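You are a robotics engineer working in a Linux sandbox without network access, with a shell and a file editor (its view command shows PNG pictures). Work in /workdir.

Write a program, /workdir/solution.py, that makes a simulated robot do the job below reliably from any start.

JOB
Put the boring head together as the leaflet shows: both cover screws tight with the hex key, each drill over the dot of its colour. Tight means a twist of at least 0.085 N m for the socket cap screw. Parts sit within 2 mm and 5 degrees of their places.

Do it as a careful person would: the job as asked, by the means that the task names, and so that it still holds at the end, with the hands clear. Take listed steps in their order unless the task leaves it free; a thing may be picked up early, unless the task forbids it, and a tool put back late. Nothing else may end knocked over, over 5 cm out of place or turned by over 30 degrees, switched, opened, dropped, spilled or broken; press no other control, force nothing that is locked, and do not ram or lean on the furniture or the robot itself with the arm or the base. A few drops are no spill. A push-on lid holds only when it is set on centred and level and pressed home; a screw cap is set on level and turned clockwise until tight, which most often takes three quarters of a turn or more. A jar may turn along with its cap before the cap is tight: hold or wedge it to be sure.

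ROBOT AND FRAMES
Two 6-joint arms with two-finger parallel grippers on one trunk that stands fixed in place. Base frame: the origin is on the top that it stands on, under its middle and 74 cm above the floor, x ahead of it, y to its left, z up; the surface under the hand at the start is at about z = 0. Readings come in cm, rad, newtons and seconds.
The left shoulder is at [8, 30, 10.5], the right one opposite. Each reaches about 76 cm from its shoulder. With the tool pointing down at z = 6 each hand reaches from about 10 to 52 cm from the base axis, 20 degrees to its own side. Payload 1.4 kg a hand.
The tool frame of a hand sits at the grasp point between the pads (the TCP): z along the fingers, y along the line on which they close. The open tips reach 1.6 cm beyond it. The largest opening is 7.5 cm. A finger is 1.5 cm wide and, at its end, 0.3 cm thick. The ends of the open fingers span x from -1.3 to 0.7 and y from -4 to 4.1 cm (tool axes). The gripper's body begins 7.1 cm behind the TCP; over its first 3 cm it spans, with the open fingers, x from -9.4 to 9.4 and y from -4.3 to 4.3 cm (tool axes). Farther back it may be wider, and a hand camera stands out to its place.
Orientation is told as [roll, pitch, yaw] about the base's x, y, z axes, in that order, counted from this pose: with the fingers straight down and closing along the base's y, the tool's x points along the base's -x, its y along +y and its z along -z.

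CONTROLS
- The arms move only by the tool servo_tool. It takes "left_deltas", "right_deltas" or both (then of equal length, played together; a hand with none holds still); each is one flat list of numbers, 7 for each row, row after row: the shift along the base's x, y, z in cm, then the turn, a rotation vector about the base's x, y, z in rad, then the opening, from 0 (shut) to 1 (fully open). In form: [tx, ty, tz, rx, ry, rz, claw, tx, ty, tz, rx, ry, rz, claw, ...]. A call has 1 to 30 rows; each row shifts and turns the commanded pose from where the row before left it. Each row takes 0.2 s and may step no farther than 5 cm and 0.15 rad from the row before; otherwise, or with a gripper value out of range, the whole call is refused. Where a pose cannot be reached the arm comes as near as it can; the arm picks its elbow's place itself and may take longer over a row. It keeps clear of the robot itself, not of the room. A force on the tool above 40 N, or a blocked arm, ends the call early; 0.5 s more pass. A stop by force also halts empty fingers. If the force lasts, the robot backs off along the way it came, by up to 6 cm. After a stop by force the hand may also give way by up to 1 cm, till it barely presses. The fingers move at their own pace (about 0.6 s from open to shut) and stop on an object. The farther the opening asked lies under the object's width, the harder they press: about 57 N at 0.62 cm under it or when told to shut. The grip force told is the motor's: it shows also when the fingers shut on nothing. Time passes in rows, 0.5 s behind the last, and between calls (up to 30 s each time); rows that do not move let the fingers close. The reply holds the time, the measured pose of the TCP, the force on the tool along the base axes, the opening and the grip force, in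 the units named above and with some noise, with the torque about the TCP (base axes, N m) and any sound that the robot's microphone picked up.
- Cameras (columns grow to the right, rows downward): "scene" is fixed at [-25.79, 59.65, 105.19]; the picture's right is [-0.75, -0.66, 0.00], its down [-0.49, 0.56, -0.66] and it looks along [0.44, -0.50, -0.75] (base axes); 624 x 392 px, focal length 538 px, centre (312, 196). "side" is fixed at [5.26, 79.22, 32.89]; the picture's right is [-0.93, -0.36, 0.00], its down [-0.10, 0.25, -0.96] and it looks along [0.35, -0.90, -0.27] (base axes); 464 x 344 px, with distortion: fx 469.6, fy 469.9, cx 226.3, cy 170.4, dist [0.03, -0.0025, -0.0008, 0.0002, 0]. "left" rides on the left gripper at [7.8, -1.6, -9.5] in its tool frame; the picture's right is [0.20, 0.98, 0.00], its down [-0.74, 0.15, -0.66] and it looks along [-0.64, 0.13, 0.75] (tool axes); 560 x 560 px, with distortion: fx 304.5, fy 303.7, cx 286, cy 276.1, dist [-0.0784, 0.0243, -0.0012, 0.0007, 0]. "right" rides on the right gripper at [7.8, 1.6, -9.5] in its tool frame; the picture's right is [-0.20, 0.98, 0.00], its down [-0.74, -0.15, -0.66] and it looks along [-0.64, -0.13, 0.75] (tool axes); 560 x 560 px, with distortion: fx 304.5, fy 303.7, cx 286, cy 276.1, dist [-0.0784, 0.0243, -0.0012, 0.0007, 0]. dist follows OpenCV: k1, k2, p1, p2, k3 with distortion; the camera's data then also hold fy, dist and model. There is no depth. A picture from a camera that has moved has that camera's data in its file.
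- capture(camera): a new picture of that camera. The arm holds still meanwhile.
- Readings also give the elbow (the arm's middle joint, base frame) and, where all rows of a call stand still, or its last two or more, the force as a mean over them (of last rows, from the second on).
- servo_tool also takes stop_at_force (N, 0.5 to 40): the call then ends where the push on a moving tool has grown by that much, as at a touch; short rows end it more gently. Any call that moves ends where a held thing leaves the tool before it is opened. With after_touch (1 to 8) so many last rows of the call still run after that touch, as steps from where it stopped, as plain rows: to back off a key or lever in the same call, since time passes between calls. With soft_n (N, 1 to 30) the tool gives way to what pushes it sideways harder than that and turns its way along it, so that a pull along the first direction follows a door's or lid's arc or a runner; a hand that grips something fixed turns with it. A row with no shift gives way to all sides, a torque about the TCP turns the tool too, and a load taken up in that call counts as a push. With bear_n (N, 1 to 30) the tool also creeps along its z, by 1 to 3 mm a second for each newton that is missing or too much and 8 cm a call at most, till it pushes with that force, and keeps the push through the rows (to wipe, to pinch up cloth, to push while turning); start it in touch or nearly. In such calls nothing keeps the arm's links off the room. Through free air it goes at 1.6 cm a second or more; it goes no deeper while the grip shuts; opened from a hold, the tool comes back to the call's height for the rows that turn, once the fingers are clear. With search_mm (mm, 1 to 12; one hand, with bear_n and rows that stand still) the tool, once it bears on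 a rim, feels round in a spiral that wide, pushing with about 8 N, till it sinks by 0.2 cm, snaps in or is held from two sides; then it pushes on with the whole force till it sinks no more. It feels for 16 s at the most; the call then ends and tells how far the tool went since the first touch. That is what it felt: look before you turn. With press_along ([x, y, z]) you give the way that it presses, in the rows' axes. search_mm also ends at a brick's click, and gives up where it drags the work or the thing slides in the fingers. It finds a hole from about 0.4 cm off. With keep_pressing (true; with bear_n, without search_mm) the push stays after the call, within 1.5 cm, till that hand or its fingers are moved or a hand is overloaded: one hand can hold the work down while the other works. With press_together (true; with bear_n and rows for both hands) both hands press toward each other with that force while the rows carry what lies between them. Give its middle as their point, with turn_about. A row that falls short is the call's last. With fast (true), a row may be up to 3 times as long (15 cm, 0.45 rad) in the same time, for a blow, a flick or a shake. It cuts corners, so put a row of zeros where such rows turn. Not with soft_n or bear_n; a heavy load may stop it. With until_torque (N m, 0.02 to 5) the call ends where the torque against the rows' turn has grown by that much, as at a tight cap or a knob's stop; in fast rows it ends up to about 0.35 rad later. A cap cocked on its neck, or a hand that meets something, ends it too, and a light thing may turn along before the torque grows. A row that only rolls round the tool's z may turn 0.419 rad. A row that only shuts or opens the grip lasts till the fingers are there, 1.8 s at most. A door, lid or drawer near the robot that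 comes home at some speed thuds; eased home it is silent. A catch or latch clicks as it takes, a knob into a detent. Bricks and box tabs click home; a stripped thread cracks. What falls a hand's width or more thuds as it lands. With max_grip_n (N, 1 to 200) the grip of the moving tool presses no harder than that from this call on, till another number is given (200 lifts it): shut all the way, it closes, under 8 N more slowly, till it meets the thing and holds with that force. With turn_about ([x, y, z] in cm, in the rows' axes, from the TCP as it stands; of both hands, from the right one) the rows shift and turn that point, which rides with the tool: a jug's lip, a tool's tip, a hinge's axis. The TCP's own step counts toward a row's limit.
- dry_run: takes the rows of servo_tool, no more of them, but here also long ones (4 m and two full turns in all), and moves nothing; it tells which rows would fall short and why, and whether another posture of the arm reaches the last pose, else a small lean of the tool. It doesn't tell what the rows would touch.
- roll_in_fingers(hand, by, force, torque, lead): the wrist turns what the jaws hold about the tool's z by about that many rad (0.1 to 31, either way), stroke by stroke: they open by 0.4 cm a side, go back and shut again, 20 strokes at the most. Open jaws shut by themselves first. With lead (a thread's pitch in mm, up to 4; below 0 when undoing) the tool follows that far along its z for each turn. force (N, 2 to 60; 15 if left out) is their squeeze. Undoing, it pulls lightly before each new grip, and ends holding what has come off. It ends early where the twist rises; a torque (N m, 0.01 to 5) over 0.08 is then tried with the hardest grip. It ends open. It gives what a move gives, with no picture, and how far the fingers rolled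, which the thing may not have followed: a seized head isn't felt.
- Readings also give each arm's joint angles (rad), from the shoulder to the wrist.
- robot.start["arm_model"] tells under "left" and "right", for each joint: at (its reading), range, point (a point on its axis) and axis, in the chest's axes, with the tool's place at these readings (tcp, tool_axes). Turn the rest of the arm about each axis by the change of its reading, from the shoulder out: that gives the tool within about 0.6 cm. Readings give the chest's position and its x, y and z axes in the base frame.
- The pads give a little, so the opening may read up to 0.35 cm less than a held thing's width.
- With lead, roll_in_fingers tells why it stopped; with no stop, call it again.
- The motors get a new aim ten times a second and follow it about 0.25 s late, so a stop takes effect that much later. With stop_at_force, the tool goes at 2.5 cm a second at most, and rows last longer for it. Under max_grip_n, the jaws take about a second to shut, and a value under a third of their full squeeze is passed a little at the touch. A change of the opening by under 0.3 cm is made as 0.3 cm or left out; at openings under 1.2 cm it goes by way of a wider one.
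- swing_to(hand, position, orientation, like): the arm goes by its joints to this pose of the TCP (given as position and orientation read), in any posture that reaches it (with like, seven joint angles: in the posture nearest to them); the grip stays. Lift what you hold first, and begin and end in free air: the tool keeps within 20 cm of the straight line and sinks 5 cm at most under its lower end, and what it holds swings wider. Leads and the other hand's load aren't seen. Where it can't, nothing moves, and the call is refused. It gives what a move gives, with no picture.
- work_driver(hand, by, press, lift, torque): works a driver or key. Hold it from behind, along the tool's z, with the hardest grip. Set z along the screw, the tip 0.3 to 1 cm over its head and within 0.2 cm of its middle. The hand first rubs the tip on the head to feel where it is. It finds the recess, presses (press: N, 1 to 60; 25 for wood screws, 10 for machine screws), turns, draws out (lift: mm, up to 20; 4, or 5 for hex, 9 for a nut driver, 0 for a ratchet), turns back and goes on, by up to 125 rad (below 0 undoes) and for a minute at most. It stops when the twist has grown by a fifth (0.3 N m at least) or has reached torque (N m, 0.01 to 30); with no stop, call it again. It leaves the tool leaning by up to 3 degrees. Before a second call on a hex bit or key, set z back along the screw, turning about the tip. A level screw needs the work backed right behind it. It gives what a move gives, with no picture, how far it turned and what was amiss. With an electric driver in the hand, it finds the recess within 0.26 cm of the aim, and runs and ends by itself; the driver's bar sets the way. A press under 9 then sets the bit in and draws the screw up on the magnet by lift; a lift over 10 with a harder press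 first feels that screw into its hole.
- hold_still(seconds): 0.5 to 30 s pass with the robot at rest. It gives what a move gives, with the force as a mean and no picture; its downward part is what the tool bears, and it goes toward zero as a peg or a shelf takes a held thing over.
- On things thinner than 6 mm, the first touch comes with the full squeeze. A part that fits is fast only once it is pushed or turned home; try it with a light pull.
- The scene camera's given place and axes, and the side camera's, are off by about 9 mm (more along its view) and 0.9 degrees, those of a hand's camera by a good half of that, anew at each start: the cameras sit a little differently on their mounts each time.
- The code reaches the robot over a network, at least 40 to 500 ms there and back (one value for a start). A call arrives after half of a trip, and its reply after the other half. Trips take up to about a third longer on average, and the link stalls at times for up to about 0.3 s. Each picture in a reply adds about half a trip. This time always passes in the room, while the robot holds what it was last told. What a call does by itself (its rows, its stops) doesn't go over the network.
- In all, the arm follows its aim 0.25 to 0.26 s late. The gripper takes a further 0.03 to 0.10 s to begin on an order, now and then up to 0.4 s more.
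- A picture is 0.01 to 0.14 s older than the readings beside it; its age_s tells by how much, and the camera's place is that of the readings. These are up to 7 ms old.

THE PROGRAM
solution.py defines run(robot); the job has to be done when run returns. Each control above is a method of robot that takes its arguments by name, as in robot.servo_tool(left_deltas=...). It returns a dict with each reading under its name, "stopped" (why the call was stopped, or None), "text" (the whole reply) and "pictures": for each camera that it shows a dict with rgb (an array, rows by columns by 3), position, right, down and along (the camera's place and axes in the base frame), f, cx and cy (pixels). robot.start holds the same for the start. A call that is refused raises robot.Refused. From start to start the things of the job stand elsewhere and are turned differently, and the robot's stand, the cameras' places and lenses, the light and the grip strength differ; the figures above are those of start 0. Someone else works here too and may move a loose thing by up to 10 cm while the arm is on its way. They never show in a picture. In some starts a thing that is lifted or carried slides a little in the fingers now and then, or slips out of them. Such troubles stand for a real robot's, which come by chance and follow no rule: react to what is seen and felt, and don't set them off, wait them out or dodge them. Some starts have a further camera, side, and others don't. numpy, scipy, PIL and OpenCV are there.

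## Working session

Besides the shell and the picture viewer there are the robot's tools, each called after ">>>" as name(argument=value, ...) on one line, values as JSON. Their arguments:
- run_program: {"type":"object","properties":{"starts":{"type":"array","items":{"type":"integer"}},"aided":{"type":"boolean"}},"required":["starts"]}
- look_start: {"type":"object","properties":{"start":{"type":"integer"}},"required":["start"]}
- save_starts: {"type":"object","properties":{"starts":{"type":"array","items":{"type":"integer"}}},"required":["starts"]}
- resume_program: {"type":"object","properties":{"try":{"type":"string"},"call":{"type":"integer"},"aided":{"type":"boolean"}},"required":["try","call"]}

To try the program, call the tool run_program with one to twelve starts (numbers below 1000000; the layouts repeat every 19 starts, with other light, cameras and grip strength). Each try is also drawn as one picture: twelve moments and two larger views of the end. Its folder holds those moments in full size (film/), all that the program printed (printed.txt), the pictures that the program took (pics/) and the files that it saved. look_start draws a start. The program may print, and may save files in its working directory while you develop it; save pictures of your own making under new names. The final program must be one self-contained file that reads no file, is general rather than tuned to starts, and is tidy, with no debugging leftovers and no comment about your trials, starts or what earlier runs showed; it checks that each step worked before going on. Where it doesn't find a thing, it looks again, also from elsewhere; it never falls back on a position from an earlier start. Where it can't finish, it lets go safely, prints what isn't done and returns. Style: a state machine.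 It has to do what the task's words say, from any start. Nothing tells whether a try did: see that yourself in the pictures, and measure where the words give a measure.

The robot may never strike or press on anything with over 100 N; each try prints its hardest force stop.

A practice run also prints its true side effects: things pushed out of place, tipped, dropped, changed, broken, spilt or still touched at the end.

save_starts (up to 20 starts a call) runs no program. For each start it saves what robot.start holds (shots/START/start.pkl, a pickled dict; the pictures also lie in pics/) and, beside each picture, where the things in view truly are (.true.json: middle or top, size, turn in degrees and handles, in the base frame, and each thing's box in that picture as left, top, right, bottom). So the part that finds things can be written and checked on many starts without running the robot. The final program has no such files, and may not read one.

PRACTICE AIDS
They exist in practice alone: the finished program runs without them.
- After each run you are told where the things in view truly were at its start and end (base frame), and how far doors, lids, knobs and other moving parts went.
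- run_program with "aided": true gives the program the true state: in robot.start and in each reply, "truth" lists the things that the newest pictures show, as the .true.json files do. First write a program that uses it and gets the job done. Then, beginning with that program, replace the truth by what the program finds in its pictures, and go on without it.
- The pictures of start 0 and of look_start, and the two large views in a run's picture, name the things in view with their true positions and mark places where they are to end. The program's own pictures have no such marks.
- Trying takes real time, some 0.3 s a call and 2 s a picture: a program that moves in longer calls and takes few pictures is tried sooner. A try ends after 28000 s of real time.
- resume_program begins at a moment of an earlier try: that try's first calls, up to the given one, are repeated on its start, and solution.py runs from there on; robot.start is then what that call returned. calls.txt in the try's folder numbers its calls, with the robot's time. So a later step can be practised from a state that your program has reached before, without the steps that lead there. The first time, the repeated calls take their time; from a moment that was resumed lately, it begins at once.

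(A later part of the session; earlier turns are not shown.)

View /workdir/runs/034_start92/film.png

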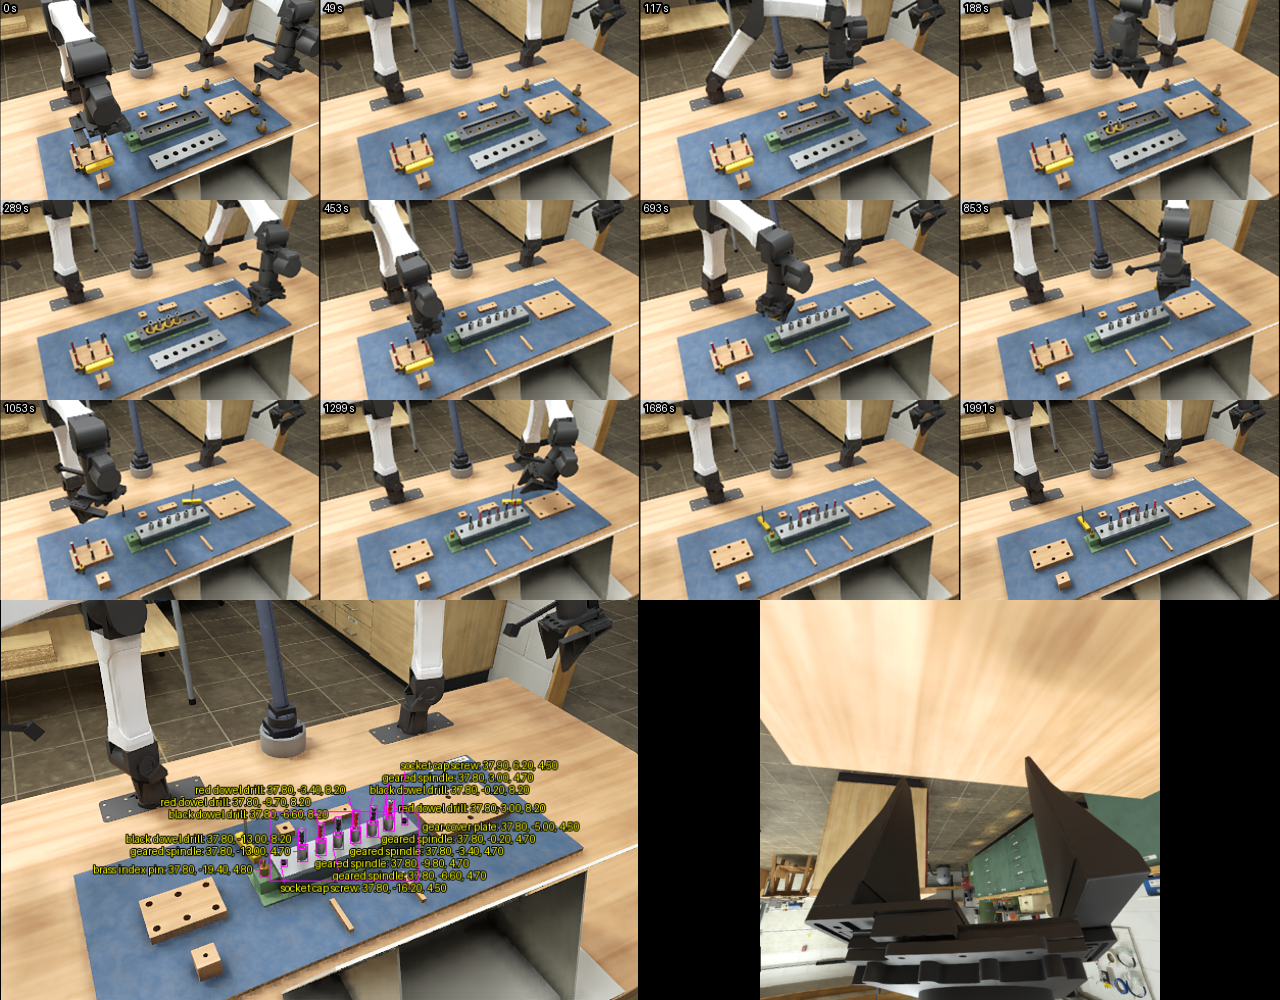

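```bash
cd /workdir; ls; ls runs | tail -20; cat runs/034_start92/printed.txt | head -80; wc -l src/*.py
```

```text
dev
old
pics
runs
shots
solution.py
src
start0
v
032_start77
032_start78
033_start82
033_start83
033_start84
033_start85
033_start86
033_start87
033_start89
033_start94
033_start97
034_start100
034_start88
034_start90
034_start92
034_start93
034_start95
034_start96
034_start98
034_start99
Setback: the screw is not as it was.
Setback: the key is not as it should be in the left hand.
Setback: the key slipped out of the left hand.
Setback: the key is not as it was.
Setback: the key is not as it should be in the right hand.
Setback: the key is not as it should be in the right hand.
Setback: the key is not as it should be in the right hand.
Setback: the key is not as it should be in the right hand.
Setback: there is no way to grip the key.
Setback: there is no way to grip the key.
Setback: the key is not as it was.
Setback: there is no way to grip the key.
Setback: there is no way to grip the key.
Setback: there is no way to grip the key.
Setback: there is no way to grip the key.
Not done: put the key back into its block.
   117 src/a_geometry.py
   134 src/b_arm.py
   366 src/c_vision.py
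   327 src/d_things.py
   138 src/e_hand.py
   205 src/f_planning.py
   452 src/g_bench.py
   228 src/h_carrying.py
   147 src/i_key.py
   310 src/j_job.py
  2424 total
```

```bash
cd /workdir; cat src/i_key.py
```

```text
# ---------------------------------------------------------------------------
# Driving a screw with the key
# ---------------------------------------------------------------------------

SIXTH_TURN = math.pi / 3
SEEK_TURN = SIXTH_TURN / 3      # made on the head to find the socket; in a longer one the tip would walk off
THREAD_PITCH = 0.15
KEY_PRESS = 0.8         # how far below the head's top the key's tip is sent
STIFF_TWIST = 0.12      # N m: a stroke stops when the twist has grown by this much
FINAL_TWIST = 0.32      # N m as read, of which the wrist's friction makes up to 0.1


def longest_stroke(hand, hold, centre):
    """The key's spin at the start of the longest stroke that an arm can make over a screw, and that stroke."""
    spins = np.arange(48) * SIXTH_TURN / 8
    poses = shift(*centre, np.array([4.8, 6.4]))[:, None] @ rz(spins) @ inv(hold)
    margins = joint_margin(hand.calibration.joints(poses)).min(0)
    for sixths in (3, 2):
        worst = np.min([np.roll(margins, k) for k in range(8 * sixths + 1)], 0)
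        if worst.max() > 0.04:
            return spins[worst.argmax()], sixths * SIXTH_TURN
    return 0.0, 0.0


def driving_station(place):
    """The station of the key over a screw: it needs a grip on the handle and an arm that can make a good stroke."""
    def costs(grasp):
        strokes = [longest_stroke(grasp.hand, hold, place.pose[:2, 3])[1] * (grasp.grip is HANDLE_GRIP) for hold in grasp.holds]
        return np.array([[4 * (math.pi / stroke - 1) if stroke else np.inf] * 2 for stroke in strokes])

    return Station(place, KEY.spins(place.pose), cache(costs))


class Driver:
    """Turns a screw home stroke by stroke, drawing the key out of the socket for each way back."""

    def __init__(self, bench, hand, screw):
        self.bench, self.hand, self.screw = bench, hand, screw
        self.offset = np.zeros(2)       # of the screw from its seat, as the key's tip reads in it
        self.start = self.stroke = self.spin = 0.0
        self.misses = self.strokes = 0

    def tool(self, place, height, spin):
        return shift(*place, height) @ rz(spin) @ inv(self.hand.held.pose)

    @property
    def centre(self):
        return self.screw.seat.pose[:2, 3] + self.offset

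    @property
    def top(self):
        """The height that the key's tip reads when it bears on the head."""
        return self.screw.pose[2, 3] + SCREW.length - ARM_GIVE

    @property
    def tip(self):
        return (self.hand.pose @ self.hand.held.pose)[:3, 3]

    @property
    def engaged(self):
        return -0.6 < self.tip[2] - self.top < -0.19 and norm(self.tip[:2] - self.centre) < 0.55

    def turn(self, place, height, spin, **options):
        path = [self.hand.joints_for(T) for T in self.tool(place, height, np.linspace(self.spin, spin, 20)[1:])]
        stopped, self.spin = self.hand.drive(path, turn=0.14, touching=True, **options), spin
        if stopped:
            self.spin += math.remainder(yaw_of(self.hand.pose @ self.hand.held.pose) - spin, 2 * math.pi)
        return stopped

    def draw_out(self):
        """Straight up, as the tip may be beside the head."""
        self.hand.move_to(self.tool(self.tip[:2], self.top + 0.7, self.spin))

    def set_screw_foot(self, height):
        seat = self.screw.seat.pose
        self.screw.pose = shift(z=np.clip(height, TIGHT_SCREW_FOOT, seat[2, 3]) - seat[2, 3]) @ seat

    def measure(self):
        """Refits the key, and the screw's height, as its axis is known. Tells whether the screw showed well enough."""
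        bench, hand, screw = self.bench, self.hand, self.screw
        picture = look_at_held(bench, hand)
        others = bench.fixtures + bench.solids([screw]) + KEY.shape.placed(hand.pose @ hand.held.pose)
        guess = shift(z=(TIGHT_SCREW_FOOT - screw.seat.pose[2, 3]) / 2) @ screw.seat.pose
        fit = fit_edges(SCREW.shape, guess, spreads((0.03, 0.03, 0.3), 0.005), guess[:3, 3], picture, others, (4, 2, 1))
        if picture.trusted and fit.is_good:
            self.set_screw_foot(fit.pose[2, 3])
        return picture.trusted and fit.is_good

    def approach(self):
        """Brings the key over the screw, and learns by a touch on the cover where its tip truly is."""
        self.start, self.stroke = longest_stroke(self.hand, self.hand.held.pose, self.centre)
        if not self.stroke:
            raise Trouble("the arm can't turn the key as it sits in the fingers")
        self.spin = self.start
        self.bench.travel(self.hand, self.hand.joints_for(self.tool(self.centre, self.top + 2.0, self.spin)))
        self.measure()
        range_key(self.bench, self.hand, shift(*self.centre, BODY_TOP + COVER_THICKNESS) @ rz(self.spin), 1.2)

    def make_stroke(self):
        """Tells whether the stroke ended on a rise of the twist."""
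        before = self.hand.held.pose
        self.measure()
        if norm((self.hand.held.pose - before)[:3, 3]) > 0.2 or self.misses % 6 == 5:
            self.approach()
        place, first = self.centre + 0.6 * trial_offset(self.hand, self.misses), self.start - self.misses % 3 * SEEK_TURN
        if first != self.spin:
            self.turn(place, self.top + 0.7, first)
        self.hand.settle(self.tool(place, self.top + 0.45, first), 0.06, tries=3)
        self.hand.move_to(self.tool(place, self.top - KEY_PRESS, first), step=0.4, touching=True)
        landed = self.tip[:2]
        stiff = self.turn(place, self.top - KEY_PRESS, first - SEEK_TURN, until_torque=STIFF_TWIST)
        if not self.engaged:
            self.misses += 1
            return False
        self.offset += (landed - self.centre) / (self.strokes + 2)
        self.misses, self.strokes = 0, self.strokes + 1
        stiff = stiff or self.turn(self.centre, self.top - KEY_PRESS, self.start - self.stroke, until_torque=STIFF_TWIST)
        self.set_screw_foot(self.screw.pose[2, 3] - THREAD_PITCH * (first - self.spin) / (2 * math.pi))
        return bool(stiff)

    def pull_tight(self):
        """Turns on in small steps. Tells whether the twist got as high as it should within the stroke."""
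        self.hand.move_to(self.tool(self.centre, self.top - KEY_PRESS, self.spin), touching=True)
        twists = [0.0]
        while min(twists[-2:]) < FINAL_TWIST:
            if self.spin - 0.08 < self.start - self.stroke or self.turn(self.centre, self.top - KEY_PRESS, self.spin - 0.08):
                return False
            twists.append(self.hand.reply[self.hand.name + "_torque"][2])
        return self.engaged

    def ease_off(self):
        """Lets the arm's twist go, so that the key comes out of the socket freely."""
        self.turn(self.centre, self.tip[2], self.spin + 0.1)

    def go_back(self):
        self.draw_out()
        self.turn(self.centre, self.top + 0.7, self.start)

    def check_seated(self):
        """Lifts the key off and makes sure that the screw's head does not stand proud of the cover."""
        self.draw_out()
        self.hand.rise(1.5)
        if self.measure() and self.screw.pose[2, 3] > TIGHT_SCREW_FOOT + 0.2:
            raise Trouble("the screw is stiff before it is home")
        self.screw.tight = True
```

```bash
cd /workdir; cat src/j_job.py src/h_carrying.py
```

```text
# ---------------------------------------------------------------------------
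# The job: a state machine
# ---------------------------------------------------------------------------

SURVEY_LOOKS = 20       # at most, before the work begins
LOOKS_AFTER_LOSS = 6    # for a part that has got away, while there is other work to do
MOST_LOOKS = 45         # for a part that a step needs
MOST_SETBACKS = 14      # in one step
FINAL_LOOKS = 3


class State(Enum):
    LOCATE = auto()
    CHOOSE = auto()
    SEARCH = auto()
    READ_DOTS = auto()
    NUDGE = auto()
    TAKE = auto()
    BRING = auto()
    INSERT = auto()
    RELEASE = auto()
    APPROACH = auto()
    STROKE = auto()
    PULL_TIGHT = auto()
    RECOVER = auto()
    DUMP = auto()
    INSPECT = auto()
    GIVE_UP = auto()
    FINISH = auto()
    DONE = auto()


@dataclass(frozen=True)
class Step:
    kind: Kind
    place: Place
    drives: bool = False

    def __str__(self):
        where = f"at y = {self.place.offset[1, 3]:.1f} cm in the head"
        if self.kind is KEY:
            return f"tighten the screw {where}" if self.drives else "put the key back into its block"
        return f"put the {self.kind.name} into its place {where}"


class Job:
    def __init__(self, robot):
        self.robot, self.bench, self.key_home = robot, None, None
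        self.step = self.part = self.carry = self.push = self.driver = None
        self.hand, self.when_held = None, State.BRING
        self.looks = 0          # since the last part was taken
        self.setbacks = 0       # in this step
        self.fumbles = 0        # with the part that is held
        self.inspections = 0    # since the last part was taken
        self.given_up = False

    def run(self):
        state = State.LOCATE
        while state is not State.DONE:
            try:
                state = getattr(self, state.name.lower())()
            except (Trouble, self.robot.Refused) as trouble:
                print(f"Setback: {trouble}.")
                self.setbacks += 1
                state = State.RECOVER

    @property
    def whim(self):
        return 0.3 * max(self.setbacks - 1, 0)

    def open_steps(self):
        """What is still to be done, in the leaflet's order."""
        bench, seats = self.bench, self.bench.housing.seats
        steps = [Step(kind, seat) for kind in (SPINDLE, COVER, SCREW) for seat in seats[kind] if not bench.seated(seat)]
        steps += [Step(KEY, seat, drives=True) for seat in seats[SCREW] if not (bench.seated(seat) and bench.seated(seat).tight)]
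        steps += [Step(RED_DRILL if redness > 0 else BLACK_DRILL, seat) for seat, redness in zip(seats[RED_DRILL], bench.redness)
                  if not bench.seated(seat)]
        steps += [Step(PIN, seat) for seat in seats[PIN] if not bench.seated(seat)]
        gaps = [difference(key.pose, KEY.aligned(self.key_home.pose, key.pose)) for key in bench.loose(KEY) if self.key_home]
        if self.key_home and not any(norm(gap[:3]) < 0.5 and norm(gap[3:]) < 0.3 for gap in gaps):
            steps.append(Step(KEY, self.key_home))
        return steps

    def planner(self, part, without=(), keep_clear=None):
        stopovers = [place for place in self.bench.stopovers(part) if keep_clear is None or norm(place.pose[:2, 3] - keep_clear[:2]) > 7]
        return Planner(self.bench.room([part, *without]), self.bench.hands, part, stopovers, self.whim)

    def plan(self, part, step, without=()):
        planner = self.planner(part, without)
        return planner.to(driving_station(step.place) if step.drives else planner.station(step.place))

    def begin(self, part, chain, drives=False):
        self.part, self.carry, self.hand = part, chain[0], chain[0].hand
        self.when_held = State.APPROACH if drives and len(chain) == 1 else State.BRING
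        return self.when_held if self.hand.held else State.TAKE

    def locate(self):
        """Finds the kit in the pictures of the fixed cameras; if need be again, with the hands out of the way."""
        pictures, cameras = self.robot.start["pictures"], [name for name in ("scene", "side") if name in self.robot.start["pictures"]]
        for _ in range(4):
            for name in cameras:
                kit = locate_kit(pictures[name])
                if kit is not None:
                    self.bench = Bench(self.robot, kit)
                    self.hand = self.bench.hands[0]
                    self.hand.open_to(FULL_OPENING)
                    return State.CHOOSE
            self.robot.servo_tool(left_deltas=[-2, 3, 1, 0, 0, 0, 1] * 2, right_deltas=[-2, -3, 1, 0, 0, 0, 1] * 2)
            pictures = {name: self.robot.capture(camera=name)["pictures"][name] for name in cameras}
        print("Not done: nothing of the job, as the kit was not found.")
        return State.DONE

    def choose(self):
        """Decides what to do next from what is known of the bench."""
        bench = self.bench
        is_lacking = any(bench.lacks(kind) for kind in KINDS)
        if not bench.surveyed:
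            if self.looks < SURVEY_LOOKS and (is_lacking or not all(hand.is_calibrated for hand in bench.hands)):
                return State.SEARCH
            bench.surveyed = True
        steps = [step for step in self.open_steps() if not self.given_up or step.place is self.key_home]
        if not steps:
            return State.DUMP if bench.holder else State.INSPECT if self.inspections < FINAL_LOOKS else State.FINISH
        if steps[0] != self.step:
            self.step, self.setbacks = steps[0], 0
        if bench.holder:
            return self.choose_for_held(bench.holder.held, steps)
        if self.step.kind in (RED_DRILL, BLACK_DRILL) and bench.unread_dots.any():
            return State.READ_DOTS if self.looks < MOST_LOOKS else State.GIVE_UP
        if not bench.loose(self.step.kind):
            return State.SEARCH if self.looks < MOST_LOOKS else State.GIVE_UP
        if is_lacking and self.looks < LOOKS_AFTER_LOSS and bench.unseen.sum() > 10:
            return State.SEARCH
        return self.choose_part()

    def choose_for_held(self, part, steps):
        """A held part goes on to its place if its turn has come and it sits well in the fingers, and else aside."""
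        step = next((step for step in steps if step.kind is part.kind and (step == self.step or step.place is self.key_home)), None)
        if step and self.fumbles < 2:
            chain = self.plan(part, step)
            if cost_of(chain) < math.inf:
                return self.begin(part, chain, step.drives)
        chain = self.planner(part).aside()
        return self.begin(part, chain) if self.fumbles < 4 and cost_of(chain) < math.inf else State.DUMP

    def choose_part(self):
        """Picks the part for the step, or one that is in the way."""
        bench, step = self.bench, self.step
        for other in bench.in_the_way(step.kind, step.place):
            chain = self.plan(other, step) if other.kind is step.kind else self.planner(other, keep_clear=other.middle).aside()
            return self.begin(other, chain, step.drives and other.kind is KEY) if cost_of(chain) < math.inf else self.choose_push([other])
        parts, plans = sorted(bench.loose(step.kind), key=lambda part: norm(part.middle - step.place.pose[:3, 3])), []
        for part in parts:
            plans.append((part, self.plan(part, step)))
            if cost_of(plans[-1][1]) < CARRY_COST + 2:
                break
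        part, chain = min(plans, key=lambda plan: cost_of(plan[1]))
        if cost_of(chain) < math.inf:
            return self.begin(part, chain, step.drives)
        for part in parts:
            near = [other for other in bench.parts if other is not part and not other.seat and norm(other.middle - part.middle) < 12]
            if near and cost_of(self.plan(part, step, near)) < math.inf:
                for other in sorted(near, key=lambda other: norm(other.middle - part.middle)):
                    chain = self.planner(other, keep_clear=part.middle).aside()
                    if cost_of(chain) < math.inf:
                        return self.begin(other, chain)
        return self.choose_push(parts)

    def choose_push(self, parts):
        """Parts that can't be gripped are looked at again from close by, and then pushed to where they can."""
        bench = self.bench
        print(f"Setback: there is no way to grip the {parts[0].kind.name}.")
        self.setbacks += 1
        if self.setbacks >= MOST_SETBACKS:
            return State.GIVE_UP
        for self.part in parts * (self.setbacks >= 2):
            self.push = plan_push(bench.room([self.part]), bench.hands, self.part, self.whim)
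            if self.push.cost < math.inf and self.part.seen_from < 30:
                return State.NUDGE
        for part in parts:
            part.seen_from = math.inf
        middles = np.array([part.middle for part in parts])
        return self.look_out(bench.hands, lambda picture: picture.shows(picture.project(middles), FAR / 2) @ norm(middles - picture.eye) ** -2)

    def look_out(self, hands, worth):
        self.looks += 1
        self.hand, joints = self.bench.best_lookout(hands, worth)
        self.hand.open_to(FULL_OPENING)
        self.bench.travel(self.hand, joints)
        self.bench.take_stock(self.bench.look(self.hand))
        return State.CHOOSE

    def search(self):
        bench = self.bench
        if bench.unseen.sum() < 5:
            bench.suspect_everywhere()
        hands = [hand for hand in bench.hands if not hand.is_calibrated]
        return self.look_out(hands if hands and self.looks > 8 else bench.hands, bench.worth_for_search)

    def read_dots(self):
        return self.look_out(self.bench.hands, self.bench.worth_for_dots)

    def inspect(self):
        self.inspections += 1
        return self.look_out(self.bench.hands, self.bench.worth_for_check)

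    def nudge(self):
        self.hand, self.looks = self.push.hand, 0
        nudge(self.bench, self.part, self.push)
        return State.CHOOSE

    def take(self):
        self.looks = self.fumbles = self.inspections = 0
        if self.part.kind is KEY and self.key_home is None:
            is_upright = tilt_of(self.part.pose) < 0.3
            self.key_home = KEY.sockets[0].moved_to(KEY.sockets[0].pose @ rz(is_upright * yaw_of(self.part.pose)))
        take_up(self.bench, self.part, self.carry)
        if self.when_held is State.BRING:
            planner = self.planner(self.hand.held)
            self.carry = planner.carry(planner.start, planner.station(self.carry.put))
        return self.when_held if self.carry.cost < math.inf else State.CHOOSE

    def bring(self):
        bring_over(self.bench, self.hand, self.carry.put)
        return State.INSERT

    def insert(self):
        if self.carry.put.depth:
            Insertion(self.bench, self.hand, self.carry.put).run()
        else:
            set_down(self.hand, self.carry.put)
        return State.RELEASE

    def release(self):
        """Whether the part sits where it should is seen in the picture taken here: a step stays open until it does."""
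        let_go(self.bench, self.hand)
        self.setbacks += 0.5
        return State.CHOOSE if self.setbacks < MOST_SETBACKS else State.GIVE_UP

    def approach(self):
        self.driver = Driver(self.bench, self.hand, self.bench.seated(self.step.place))
        self.driver.approach()
        return State.STROKE

    def stroke(self):
        if self.driver.misses > 17 or self.driver.strokes > 30:
            raise Trouble("the key does not drive the screw home")
        if self.driver.make_stroke():
            return State.PULL_TIGHT
        self.driver.go_back()
        return State.STROKE

    def pull_tight(self):
        is_tight = self.driver.pull_tight()
        self.driver.ease_off()
        if not is_tight:
            self.driver.go_back()
            return State.STROKE
        self.driver.check_seated()
        self.fumbles = 0
        return State.CHOOSE

    def recover(self):
        """Gets the hand clear, finds out whether it still holds its part, and looks at what is there now."""
        bench, hand = self.bench, self.hand
        if self.setbacks >= MOST_SETBACKS:
            return State.GIVE_UP
        if hand.has_lost_hold:
            bench.suspect((hand.pose @ hand.held.pose)[:3, 3])
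            hand.held, self.looks = None, 0
            hand.rise(3)
        self.fumbles += 1
        for _ in range(3):
            if clearance(bench.room(), hand, hand.joints[None], hand.balls())[0] < BERTH / 2:
                hand.rise(2.5)
        if hand.held:
            hand.open_to(0)
            bench.take_stock(bench.look(hand), hand.held.kind.shape.placed(hand.pose @ hand.held.pose))
        else:
            hand.open_to(max(hand.width, 3.5))
            bench.take_stock(bench.look(hand))
        return State.CHOOSE

    def dump(self):
        lay_down(self.bench, self.bench.holder)
        self.looks = 0
        return State.CHOOSE

    def give_up(self):
        """Leaves the assembly as it is; what remains is to put down what is held and to return the key."""
        if self.given_up:
            return State.FINISH
        self.given_up, self.setbacks, self.looks = True, 0, 0
        return State.RECOVER

    def finish(self):
        for hand in self.bench.hands:
            try:
                if hand.held:
                    lay_down(self.bench, hand)
                self.bench.park(hand)
            except (Trouble, self.robot.Refused) as trouble:
                print(f"Not done: clear the {hand.name} hand, as {trouble}.")
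        steps = self.open_steps()
        print("\n".join(f"Not done: {step}." for step in steps) or "The boring head is put together.")
        return State.DONE


def run(robot):
    Job(robot).run()
# ---------------------------------------------------------------------------
# Taking a part up and setting it down
# ---------------------------------------------------------------------------

# Where a part is tried around a hole, one after another: along and across the camera's view, which shows the latter better
TRIALS = [(0.0, 0.0)] * 3 + [(1.3 * r * math.cos(2.4 * k), 0.9 * r * math.sin(2.4 * k)) for k, r in enumerate(np.linspace(0.06, 0.2, 12))]
STRETCH = 0.8       # how far a part is sent below where it is: that makes the push when it is stopped
ARM_GIVE = 0.15     # how much too low it then reads
KEY_HOVER = 2.2     # over the mouth of a hole, which clears the head of a screw in it


def trial_offset(hand, number):
    view = (hand.pose @ hand.calibration.mount)[:3, 2]
    return apply(rz(math.atan2(view[1], view[0])), (*TRIALS[number % len(TRIALS)], 0))[:2]


def find_held(bench, hand, picture):
    """Refits the held part to a picture. Tells whether it is still between the fingers."""
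    kind, tool = hand.held.kind, picture.pose @ inv(hand.calibration.mount)
    guess, others = tool @ hand.held.pose, bench.fixtures + bench.solids()
    pivot, downward = apply(guess, UP * hand.grip.height), np.r_[UP - tool[:3, 1] * tool[2, 1], 0, 0, 0]
    firm = fit_edges(kind.shape, guess, spreads(0.025, 0.008, tool), pivot, picture, others, (2, 1))
    slid = fit_edges(kind.shape, guess, np.c_[spreads((0.07, 0.04, 0.07), (0.012, 0.15, 0.012), tool), 0.4 * downward], pivot,
                     picture, others, (12, 6, 3, 1.5, 1))
    fit = firm if firm.support > slid.support - max(0.12, 5 / (slid.count + 10)) and firm.strain < 5 else slid
    if fit.support > 0.45:
        hand.held.pose = inv(tool) @ fit.pose
    return fit.support > 0.45


def look_at_held(bench, hand):
    picture = bench.look(hand)
    if not find_held(bench, hand, picture):
        raise Trouble(f"the {hand.held.kind.name} is not as it should be in the {hand.name} hand")
    return picture


def sink(hand, goal, deepest):
    """Lowers the held part stretch by stretch, to some depth under a pose at most. Tells how far over that pose it was stopped."""
    def height():
        return (hand.pose @ hand.held.pose)[2, 3] - goal[2, 3]

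    while True:
        before = height()
        hand.move_to(shift(z=max(before - STRETCH, -deepest)) @ goal @ inv(hand.held.pose), step=0.4, touching=True)
        if height() > before - 0.35:
            return height() + ARM_GIVE


def range_by_touch(bench, hand, height, most):
    """A picture shows the ray on which the held part's foot is; that it bears on a top of known height tells where on that ray."""
    picture = bench.look(hand, is_touching=True)
    if picture.trusted and find_held(bench, hand, picture):
        tool = picture.pose @ inv(hand.calibration.mount)
        pose = tool @ hand.held.pose
        error = (pose[:3, 3] - picture.eye) * (height - pose[2, 3]) / (pose[2, 3] - picture.eye[2])
        if norm(error) < most:
            fit = fit_edges(hand.held.kind.shape, shift_by(error) @ pose, spreads(0.002, 0.06 * norm(error) + 0.001, tool), pose[:3, 3] + error,
                            picture, bench.fixtures + bench.solids(), (6, 3, 1.5, 1))
            hand.held.pose = inv(tool) @ fit.pose


def range_key(bench, hand, mouth, aside):
    """The key is long, and may be far from where it seems: it is set down on the top beside a hole, and left hovering there."""
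    across = unit(np.cross(UP, (hand.pose @ hand.calibration.mount)[:3, 2]))
    beside = shift_by(math.copysign(aside, -across @ mouth[:3, 3]) * across) @ mouth
    hand.settle(shift(z=KEY_HOVER) @ beside @ inv(hand.held.pose), 0.15, tries=2)
    height = sink(hand, beside, 2.4)
    hand.move_to(shift(z=height - ARM_GIVE - 0.2) @ beside @ inv(hand.held.pose), touching=True)
    range_by_touch(bench, hand, mouth[2, 3], 2.0)
    hand.move_to(shift(z=KEY_HOVER) @ beside @ inv(hand.held.pose))


def take_up(bench, part, carry):
    hand, grip, kind = carry.hand, carry.grip, part.kind

    def tool(height):
        return shift(z=height) @ kind.aligned(part.pose, carry.take) @ inv(carry.hold)

    def check():
        before = part.middle
        bench.take_stock(bench.look(hand))
        if part not in bench.parts or part.seat or norm(part.middle - before) > 1.0:
            raise Trouble(f"the {kind.name} is not as it was")
        if np.isinf(Grasp(hand, grip, carry.hold[None]).costs(bench.room([part]), kind, kind.aligned(part.pose, carry.take)[None], -0.12)):
            raise Trouble(f"there is no room for the fingers at the {kind.name}")

    hand.open_to(grip.opening)
    bench.travel(hand, hand.joints_for(tool(kind.lift)))
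    check()
    hand.settle(tool(kind.lift), 0.25, tries=2)
    hand.move_to(tool(0.3))
    check()
    hand.settle(tool(0), 0.1, tries=3)
    if norm(difference(hand.pose, tool(0))[:3]) > 0.35:
        raise Trouble(f"the fingers don't get down to the {kind.name}")
    hold = inv(hand.pose) @ kind.aligned(part.pose, carry.take)
    hand.open_to(0)
    bench.parts.remove(part)
    if not -0.4 < hand.width - grip.width < 0.25:
        trouble = Trouble(f"the fingers closed to {hand.width:.2f} cm on the {kind.name}")
        if hand.width < 0.15:
            bench.empty_grasps.append(part.middle)
        hand.open_to(grip.opening)
        bench.suspect(part.middle)
        raise trouble
    pinched = apply(hold, UP * grip.height)     # the fingers centre the part and turn it square to their faces
    hold = twisted(hold, np.r_[0, -pinched[1], 0, rotvec(turn_onto(hold[:3, :3] @ carry.hold[1, :3], np.eye(3)[1]))], pinched)
    hand.held, hand.grip = Part(kind, hold), grip
    hand.rise(kind.lift)
    look_at_held(bench, hand)


def bring_over(bench, hand, place):
    """Brings the held part to just over a place, or over the mouth of its hole."""
    def tool(height):
        return shift(z=height) @ place.pose @ inv(hand.held.pose)

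    kind = hand.held.kind
    bench.travel(hand, hand.joints_for(tool(max(kind.lift, place.depth + 0.8))))
    look_at_held(bench, hand)
    if np.isinf(Grasp(hand, hand.grip, hand.held.pose[None], is_made=True).costs(bench.room(), kind, place.pose[None], -0.12)):
        raise Trouble(f"the {kind.name} has slid in the fingers")
    hand.settle(tool(max(kind.lift, place.depth + 0.8)), 0.25, tries=2)
    hand.move_to(tool(place.depth + (KEY_HOVER if kind is KEY else 0.4)))
    look_at_held(bench, hand)


class Insertion:
    """Puts the held part into a hole by touch. Positions count from the part's place."""

    def __init__(self, bench, hand, place):
        self.bench, self.hand, self.place = bench, hand, place
        self.spot = np.zeros(2)
        self.home = max(place.depth / 4, 0.45)      # a part that is stopped below this height is home

    def tool(self, height):
        return shift(*self.spot, height) @ self.place.pose @ inv(self.hand.held.pose)

    @property
    def position(self):
        return (self.hand.pose @ self.hand.held.pose)[:3, 3] - self.place.pose[:3, 3]

    def dip(self):
        return sink(self.hand, shift(*self.spot) @ self.place.pose, STRETCH)

    def run(self):
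        """Dips the part at the hole's mouth, here and there, till it sinks in and goes home."""
        hand, depth, mouth = self.hand, self.place.depth, shift(z=self.place.depth) @ self.place.pose
        for number in range(len(TRIALS)):
            if hand.held.kind is KEY and number % 5 == 0:
                hand.move_to(self.tool(depth + KEY_HOVER))
                range_key(self.bench, hand, mouth, 0.9)
            self.spot = trial_offset(hand, number)
            hand.move_to(self.tool(depth + 0.3))
            if number % 4 == 2:
                look_at_held(self.bench, hand)
            hand.settle(self.tool(depth + 0.3), 0.1, tries=1)
            height = self.dip()
            for wiggle in range(5):
                if self.home <= height < depth - 0.5:
                    hand.move_to(self.tool(height), touching=True)
                    self.spot = self.position[:2] + 0.1 * np.array([math.cos(2.5 * wiggle), math.sin(2.5 * wiggle)])
                    height = self.dip()
            hand.move_to(self.tool(self.position[2] - 0.2), touching=True)
            if height < self.home:
                return
            if number % 4 == 0 and height >= depth - 0.5:
                range_by_touch(self.bench, hand, mouth[2, 3], 0.45)
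        hand.move_to(self.tool(depth + 0.5))
        raise Trouble(f"the {hand.held.kind.name} does not go in")


def set_down(hand, place):
    hand.move_to(shift(z=-0.2) @ place.pose @ inv(hand.held.pose), step=0.3, touching=True)


def let_go(bench, hand):
    """Opens the fingers, withdraws and looks at the part that was left."""
    part = Part(hand.held.kind, hand.pose @ hand.held.pose)
    hand.held = None
    hand.open_to(hand.grip.opening)
    bench.parts.append(part)
    hand.rise(part.kind.lift)
    bench.take_stock(bench.look(hand))


def nudge(bench, part, push):
    """Pushes a part along stretch by stretch, and no farther than it goes easily."""
    hand, over = push.hand, shift(z=3.2) @ push.start
    hand.open_to(0)
    bench.travel(hand, hand.joints_for(over))
    bench.look(hand)
    hand.settle(over, 0.25, tries=2)
    hand.move_to(shift(z=0.3) @ push.start)
    hand.settle(push.start, 0.1, tries=2)
    along, gone = unit(push.way), 0.0
    while gone < norm(push.way) - 0.3:
        hand.move_to(shift_by((gone + STRETCH) * along) @ push.start, step=0.4, touching=True)
        before, gone = gone, (hand.pose - push.start)[:3, 3] @ along
        if gone < before + 0.15:
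            break
    hand.move_to(shift_by((gone - 0.4) * along) @ push.start)
    hand.rise(5)
    hand.open_to(FULL_OPENING)
    bench.parts.remove(part)
    bench.suspect(part.middle + push.way)
    bench.take_stock(bench.look(hand))


def lay_down(bench, hand):
    """Lowers a part, however it sits in the fingers, till it meets a free spot of the mat, and lets go of it there."""
    kind = hand.held.kind
    spot, _ = next(bench.free_spots(hand.held, [bench.midway + (14 if hand.name == "left" else -14)]))
    over = shift(*spot[:2], MAT_TOP + kind.length + 4) @ rz(math.pi / 2 * (kind is COVER)) @ DOWN
    options = hand.calibration.joints(over @ rz(np.array([0, math.pi])))
    bench.travel(hand, options[joint_margin(options).argmax()])
    over = hand.pose
    for depth in np.arange(0.5, over[2, 3] - MAT_TOP - 1.8, 0.5):
        if hand.slide(shift(z=-depth) @ over, touching=True) or hand.pose[2, 3] > over[2, 3] - depth + 0.3:
            break
    hand.held = None
    hand.open_to(FULL_OPENING if kind is COVER else hand.grip.opening + 1.5)
    hand.rise(kind.lift)
    bench.suspect(over[:3, 3])
    bench.take_stock(bench.look(hand))
```

```bash
cd /workdir; cat src/e_hand.py src/f_planning.py
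```

```text
# ---------------------------------------------------------------------------
# A hand: its readings, its moves and its camera
# ---------------------------------------------------------------------------

ROWS_PER_CALL = 30


class Trouble(Exception):
    """A step did not go as it should."""


class Hand:
    def __init__(self, robot, name, kit_in_base):
        self.robot, self.name = robot, name
        self.joints, self.ways = None, np.zeros(6)
        self.note(robot.start)
        self.aim = self.joints      # where the arm comes to rest on average, for what it has been told so far
        self.claw = min(self.width / FULL_OPENING, 1.0)
        self.held, self.grip = None, None       # the part between the fingers, with its pose in the tool frame, and how they hold it
        picture = Picture(robot.start["pictures"][name])
        self.tint, self.mount_freedom, self.mount_fits = picture.tint, spreads(0.4, 0.007), 0
        picture.pose = inv(self.reading) @ picture.pose
        self.calibration = Calibration(inv(kit_in_base) @ SHOULDERS[name], picture.pose)
        self.find_fingers(picture)

    def note(self, reply):
        self.reply = reply
        roll, pitch, yaw = reply[self.name + "_orientation"]
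        self.reading = shift_by(reply[self.name + "_position"]) @ rz(yaw) @ ry(pitch) @ rx(roll) @ DOWN
        joints = inverse(inv(SHOULDERS[self.name]) @ self.reading)
        if self.joints is not None:
            self.ways = np.clip(self.ways + (joints - self.joints) / 0.004, -1, 1)
        self.joints = joints
        self.width = reply[self.name + "_gripper_width"]

    @property
    def pose(self):
        return self.calibration.tool(self.joints, self.ways)

    @property
    def is_calibrated(self):
        return len(self.calibration.sights) >= 3

    @property
    def has_lost_hold(self):
        return self.held is not None and self.width < self.grip.width / 2

    def send(self, steps, **options):
        rows = np.c_[steps, np.full(len(steps), self.claw)]
        self.note(self.robot.servo_tool(**{self.name + "_deltas": rows.ravel().tolist()}, **options))
        if self.reply["stopped"]:
            self.aim = self.joints
        if self.has_lost_hold:
            raise Trouble(f"the {self.held.kind.name} slipped out of the {self.name} hand")
        return self.reply["stopped"]

    def drive(self, path, step=3.5, turn=0.12, touching=False, **options):
        """Moves through a dense path of joint angles. Tells why it stopped, if it did.

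        Each move ends a little off by chance, so a short one only counts in part toward where the arm is aimed.
        """
        path = np.vstack([self.aim, path])
        poses = forward(path)
        steps = difference(poses[1:], poses[:-1])
        progress = np.r_[0, np.cumsum(np.maximum(norm(steps[:, :3]) / step, norm(steps[:, 3:]) / turn) + 1e-9)]
        marks = np.linspace(0, progress[-1], math.ceil(progress[-1]) + 1)
        poses = forward(np.array([np.interp(marks, progress, column) for column in path.T]).T)
        steps = difference(poses[1:], poses[:-1])
        for first in range(0, len(steps), ROWS_PER_CALL):
            if self.send(steps[first:first + ROWS_PER_CALL], **options):
                return self.reply["stopped"]
        trust = 0 if touching else np.interp(abs(path[-1] - path[0]).max(), (0.02, 0.5), (0.35, 1))
        self.aim = path[-1] + trust * (self.joints - path[-1])
        return None

    def joints_for(self, T):
        """The joint angles for a tool pose, which leans outward, about the foot of a held part, if the arm can't reach it otherwise."""
        outward = apply(rz(self.calibration.joints(T)[0]), (0, -1, 0))
        pivot = (T @ self.held.pose if self.held else T)[:3, 3]
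        options = self.calibration.joints(twisted(T, np.linspace(0, 0.3, 31)[:, None] * np.r_[0, 0, 0, outward], pivot), self.ways)
        margins = np.minimum(joint_margin(options), 0.03)
        if margins.max() < -0.02:
            raise Trouble(f"the {self.name} arm is at the end of its reach")
        return options[np.argmax(margins - np.linspace(0, 0.03, 31))]

    def slide(self, target, step=2.0, **options):
        """Moves the tool along a straight line."""
        start = self.calibration.tool(self.aim, self.ways)
        poses = twisted(start, np.linspace(0, 1, 9)[1:, None] * difference(target, start), start[:3, 3])
        return self.drive([self.joints_for(T) for T in poses], step, **options)

    def move_to(self, target, **options):
        if self.slide(target, **options):
            raise Trouble(f"the {self.name} hand was stopped")

    def settle(self, target, tolerance, tries=4):
        """Corrects the tool's pose until the TCP, or the foot of the held part, is where the target puts it."""
        target, point = self.calibration.tool(self.joints_for(target), self.ways), self.held.pose if self.held else np.eye(4)
        for _ in range(tries):
            gap = difference(target @ point, self.pose @ point)
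            if norm(gap[:3] * (1, 1, 0.6)) < tolerance and norm(gap[3:]) < 0.02:
                return
            self.move_to(target)

    def rise(self, height):
        self.move_to(shift(z=height) @ self.pose)

    def open_to(self, width):
        self.claw = min(width / FULL_OPENING, 1.0)
        self.send(np.zeros((1, 6)))

    def balls(self, width=None):
        """Balls that cover the hand and what it holds, in the tool frame."""
        balls = gripper_balls(self.width if width is None else width, self.calibration.mount)
        if self.held and width is None:
            points = apply(self.held.pose, self.held.kind.shape.outline[::3])
            balls = np.vstack([balls, np.c_[points, np.zeros(len(points))]])
        return balls

    def find_fingers(self, picture):
        """Refines the camera's place on the hand from the outline of the fingers."""
        sigmas = (16, 8, 4, 2, 1) if self.mount_fits == 0 else (2, 1)
        fit = fit_edges(FingerOutline(self.width), np.eye(4), self.mount_freedom, picture.eye, picture, sigmas=sigmas)
        if fit.support > 0.6:
            picture.pose = self.calibration.mount = inv(fit.pose) @ picture.pose
            self.mount_freedom = np.linalg.cholesky(fit.covariance + spreads(0.003, 0.0002) ** 2)
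            self.mount_fits += 1

    def capture(self):
        """A new picture, with its pose in the tool frame."""
        picture = Picture(self.robot.capture(camera=self.name)["pictures"][self.name], self.tint)
        self.tint, picture.pose = picture.tint, self.calibration.mount
        if self.mount_fits < 6 and not self.held:
            self.find_fingers(picture)
        hide_behind_gripper(picture, self.width)
        return picture


# ---------------------------------------------------------------------------
# Planning: ways through the room, and grasps that serve at both ends of a carry
# ---------------------------------------------------------------------------

BERTH = 2.0             # kept from everything on the way, where the two ends allow it
JOINT_RESERVE = 0.07
CARRY_COST = 2.5


def clearance(room, hand, joints, balls, limit=BERTH):
    """How far, up to a limit, the hand and its wrist stay from everything in the room, for rows of joint angles."""
    tools, small = hand.calibration.tool(joints), balls[:, 3] < 1
    large = np.concatenate([apply(tools, balls[~small, :3]), apply(hand.calibration.wrist(joints), WRIST_BALLS[:, :3])], -2)
    radii = np.r_[balls[~small, 3], WRIST_BALLS[:, 3]]
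    return np.minimum((room.distance(apply(tools, balls[small, :3]), limit + 0.5) - balls[small, 3]).min(-1),
                      (room.distance(large, limit + radii.max()) - radii).min(-1))


def sweep(joints):
    """How far the hand has gone at each point of a path of joint angles."""
    corners = apply(forward(joints), [(0, 0, 2), (8, 0, -10), (-9, 0, -6)])
    return np.r_[0, np.cumsum(norm(np.diff(corners, axis=0)).max(1))]


def densify(corners, spacing=0.8):
    legs = [np.linspace(a, b, math.ceil(sweep(np.linspace(a, b, 5))[-1] / spacing) + 1)[1:] for a, b in zip(corners, corners[1:])]
    return np.vstack([corners[0]] + legs)


def raised(joints, height):
    """Joint angles with the tool higher up, leaning outward as far as the arm needs for it."""
    T = shift(z=height) @ forward(joints)
    outward = apply(rz(joints[0]), (0, -1, 0))
    options = inverse(twisted(T, np.linspace(0, 0.6, 13)[:, None] * np.r_[0, 0, 0, outward], T[:3, 3]))
    good = np.flatnonzero(joint_margin(options) > min(JOINT_RESERVE, joint_margin(joints) - 1e-6))
    return options[good[0]] if len(good) else joints - (0, height / 45, 0, 0, 0, 0)


def find_route(room, hand, goal):
    """A path of joint angles from where the hand is to a goal, as short as a good berth allows."""
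    start, balls = hand.aim, hand.balls()
    ends = clearance(room, hand, np.array([start, goal]), balls)
    heights = (0, 2, 4, 7, 11)
    options = [[start, raised(start, a), raised(goal, b), goal] for a in heights for b in heights]
    options += [[start, raised(start, a), raised((start + goal) / 2, b), raised(goal, a), goal] for a in heights[1:] for b in (8, 14, 20)]
    random = np.random.default_rng(0)
    for _ in range(60):
        via = raised((start + goal) / 2, 8) + random.normal(0, 0.3, 6)
        options.append([start, raised(start, random.choice(heights)), via.clip(JOINTS_LOW + 0.1, JOINTS_HIGH - 0.1),
                        raised(goal, random.choice(heights)), goal])
    best, best_cost = None, math.inf
    for k, corners in enumerate(options):
        if best is not None and k >= len(options) - 60 and best_cost < 1.5 * sweep(best)[-1]:
            break
        if sweep(np.array(corners))[-1] > best_cost:
            continue
        path = densify(corners)
        gone = sweep(path)
        if gone[-1] < best_cost:
            clear = clearance(room, hand, path, balls)
            wanted = np.minimum(BERTH, np.minimum(ends[0] + 0.35 * gone, ends[1] + 0.35 * (gone[-1] - gone)))
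            cost = gone[-1] + 25 * np.maximum(wanted - clear, 0).sum()
            if cost < best_cost and (clear > np.minimum(wanted - 0.25, wanted / 2)).all():
                best, best_cost = path, cost
    if best is None:
        raise Trouble(f"the {hand.name} hand finds no clear way")
    return best


@dataclass(eq=False)
class Grasp:
    """A hand with a grip, and the poses in the tool frame that a part may have in it."""
    hand: Hand
    grip: Grip
    holds: np.ndarray
    is_made: bool = False       # the part is in the fingers already, so they have room around it

    def costs(self, room, kind, poses, least=0.02):
        """The cost of taking or leaving a part with each hold at each pose; infinite where the arm can't or the hand would touch."""
        hand, tools = self.hand, poses @ inv(self.holds)[:, None]
        joints = hand.calibration.joints(shift(z=np.linspace(0, 3.2, 3))[:, None, None] @ tools)
        margin = (joint_margin(joints) + np.linspace(0, 0.06, 3)[:, None, None]).min(0)     # higher up, the tool may lean
        balls = hand.balls(self.grip.opening)
        lowest = (apply(tools, balls[::5, :3])[..., 2] - balls[::5, 3]).min(-1)
        good = (margin > 0.03 + least / 3) & (tools[..., 2, 2] < -0.3) & (lowest > least)
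        costs = np.full(margin.shape, np.inf)
        if good.any():
            joints, room = joints[:, good], room if self.is_made else Shape(room.solids + kind.shape.placed(poses[0]))
            clear = clearance(room, hand, joints[0], balls, 0.6)
            clear[clear > least] = np.minimum(clear[clear > least], clearance(room, hand, joints[1:, clear > least], balls, 0.6).min(0))
            cost = (np.interp(margin[good], (0.0, 0.1, 0.3), (4, 1, 0)) + 3 * np.maximum(0.5 - clear, 0) + angle(tools[good][:, :3, 2], -UP) ** 2
                    + 0.3 * joints[0, :, 4] ** 2 + 0.1 * joints[0, :, 5] ** 2)
            costs[good] = np.where(clear > least, cost, np.inf)
        return costs


@dataclass(eq=False)
class Station:
    """The poses that a part may have at a place, and a function from a grasp to its costs there by hold and pose."""
    place: Place
    poses: np.ndarray
    costs: Callable


@dataclass(eq=False)
class Carry:
    """A hand takes a part at one pose and leaves it at a place, with the part's pose in the tool frame in between."""
    hand: Hand = None
    grip: Grip = None
    hold: np.ndarray = None
    take: np.ndarray = None
    put: Place = None
    cost: float = math.inf


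def cost_of(chain):
    return sum(carry.cost for carry in chain)


class Planner:
    """Plans the carries of a part, which lies on the bench or is in a hand. With whim, it tries other holds than the best."""

    def __init__(self, room, hands, part, stopovers, whim=0.0):
        self.room, self.kind, self.whim = room, part.kind, whim
        self.grasps = [Grasp(hand, grip, grip.holds) for grip in part.kind.grips for hand in hands]
        self.stopovers = [self.station(place) for place in stopovers]
        self.start = self.station(Place(part.pose))
        for hand in hands:
            if hand.held is part:
                self.grasps.append(Grasp(hand, hand.grip, part.pose[None], is_made=True))
                self.start = Station(None, np.eye(4)[None], lambda grasp: np.array([[0 if grasp is self.grasps[-1] else np.inf]]))

    def station(self, place):
        poses = self.kind.spins(place.pose)

        def costs(grasp):
            plain = grasp.costs(self.room, self.kind, poses, -0.07 if grasp.is_made else 0.02)
            return plain + self.whim * np.random.default_rng(round(100 * self.whim)).random(plain.shape)

        return Station(place, poses, cache(costs))

    def carry(self, start, end):
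        best = Carry()
        for grasp in self.grasps:
            if grasp.grip.cost + CARRY_COST < best.cost and np.isfinite(start.costs(grasp)).any():
                first, second = start.costs(grasp), end.costs(grasp)
                totals = first.min(1) + second.min(1) + grasp.grip.cost + CARRY_COST
                k = totals.argmin()
                if totals[k] < best.cost:
                    best = Carry(grasp.hand, grasp.grip, grasp.holds[k], start.poses[first[k].argmin()],
                                 end.place.moved_to(end.poses[second[k].argmin()]), totals[k])
        return best

    def to(self, goal):
        """The cheapest chain of carries to a station, by way of one or two stopovers if that is better."""
        best = [self.carry(self.start, goal)]
        if cost_of(best) > 2 * CARRY_COST + 1:
            inward = [(stop, self.carry(self.start, stop)) for stop in self.stopovers]
            inward = [(stop, carry) for stop, carry in inward if carry.cost < math.inf]
            best = min([best] + [[carry, self.carry(stop, goal)] for stop, carry in inward], key=cost_of)
            if inward and cost_of(best) > 3 * CARRY_COST + 6:
                outward = [(stop, self.carry(stop, goal)) for stop in self.stopovers]
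                best = min([best] + [[first, self.carry(a, b), last] for a, first in inward for b, last in outward if last.cost < math.inf],
                           key=cost_of)
        return best

    def aside(self):
        """The cheapest carry to any stopover."""
        return [min([Carry()] + [self.carry(self.start, stop) for stop in self.stopovers], key=lambda carry: carry.cost)]


@dataclass(eq=False)
class Push:
    """A hand with shut fingers goes down to a pose beside a part and moves on from there along a level way."""
    hand: Hand = None
    start: np.ndarray = None
    way: np.ndarray = None
    cost: float = math.inf


def plan_push(room, hands, part, whim):
    """The push that takes a part, which no grip can get at, to where there is most room around it."""
    things, random = Shape([solid for solid in room.solids if solid[2].max() < 30]), np.random.default_rng(round(100 * whim))
    skin, lengths, best = apply(part.pose, part.kind.shape.skin), np.arange(0, 5.1, 0.5), Push()
    low, high = skin[:, 2].min(), min(skin[:, 2].max(), skin[:, 2].min() + 2.5)
    turns = (rz(np.arange(0, 2 * math.pi, math.pi / 4))[:, None] @ ry(np.array([-0.45, 0, 0.45]))).reshape(-1, 4, 4) @ DOWN @ shift(z=-1.6)
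    for along in rz(np.arange(0, 2 * math.pi, math.pi / 8)):
        ways = lengths[:, None] * along[:3, 0]
        gaps = things.distance(skin + ways[:, None], 2.5).min(1)
        gains = gaps - 0.05 * lengths - 0.1 * abs(part.middle[0] + ways[:, 0] + 4)
        gains[(lengths < 1.5) | (np.minimum.accumulate(gaps) < min(gaps[0], 0) - 0.1)] = -np.inf
        way, cost = ways[gains.argmax()], whim * random.random() - 3 * gains.max()
        if cost < best.cost:
            local = (skin - part.middle) @ along[:3, :3]
            behind = part.middle + along[:3, 0] * (local[abs(local[:, 1]) < 0.8, 0].min() - 0.9)
            tools = (shift(*behind[:2], low + (high - low) * np.array([0.2, 0.4, 0.7]))[:, None] @ turns).reshape(-1, 4, 4)
            for hand in hands:
                grasp = Grasp(hand, SHUT, inv(tools) @ part.pose)
                costs = cost + np.mean([grasp.costs(room, part.kind, T[None])[:, 0] for T in shift_by(ways[:gains.argmax() + 1]) @ part.pose], 0)
                costs += tools[:, 2, 3] - tools[:, 2, 3].min()
                if costs.min() < best.cost:
                    best = Push(hand, tools[costs.argmin()], way + 0.5 * along[:3, 0], costs.min())
    return best
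```

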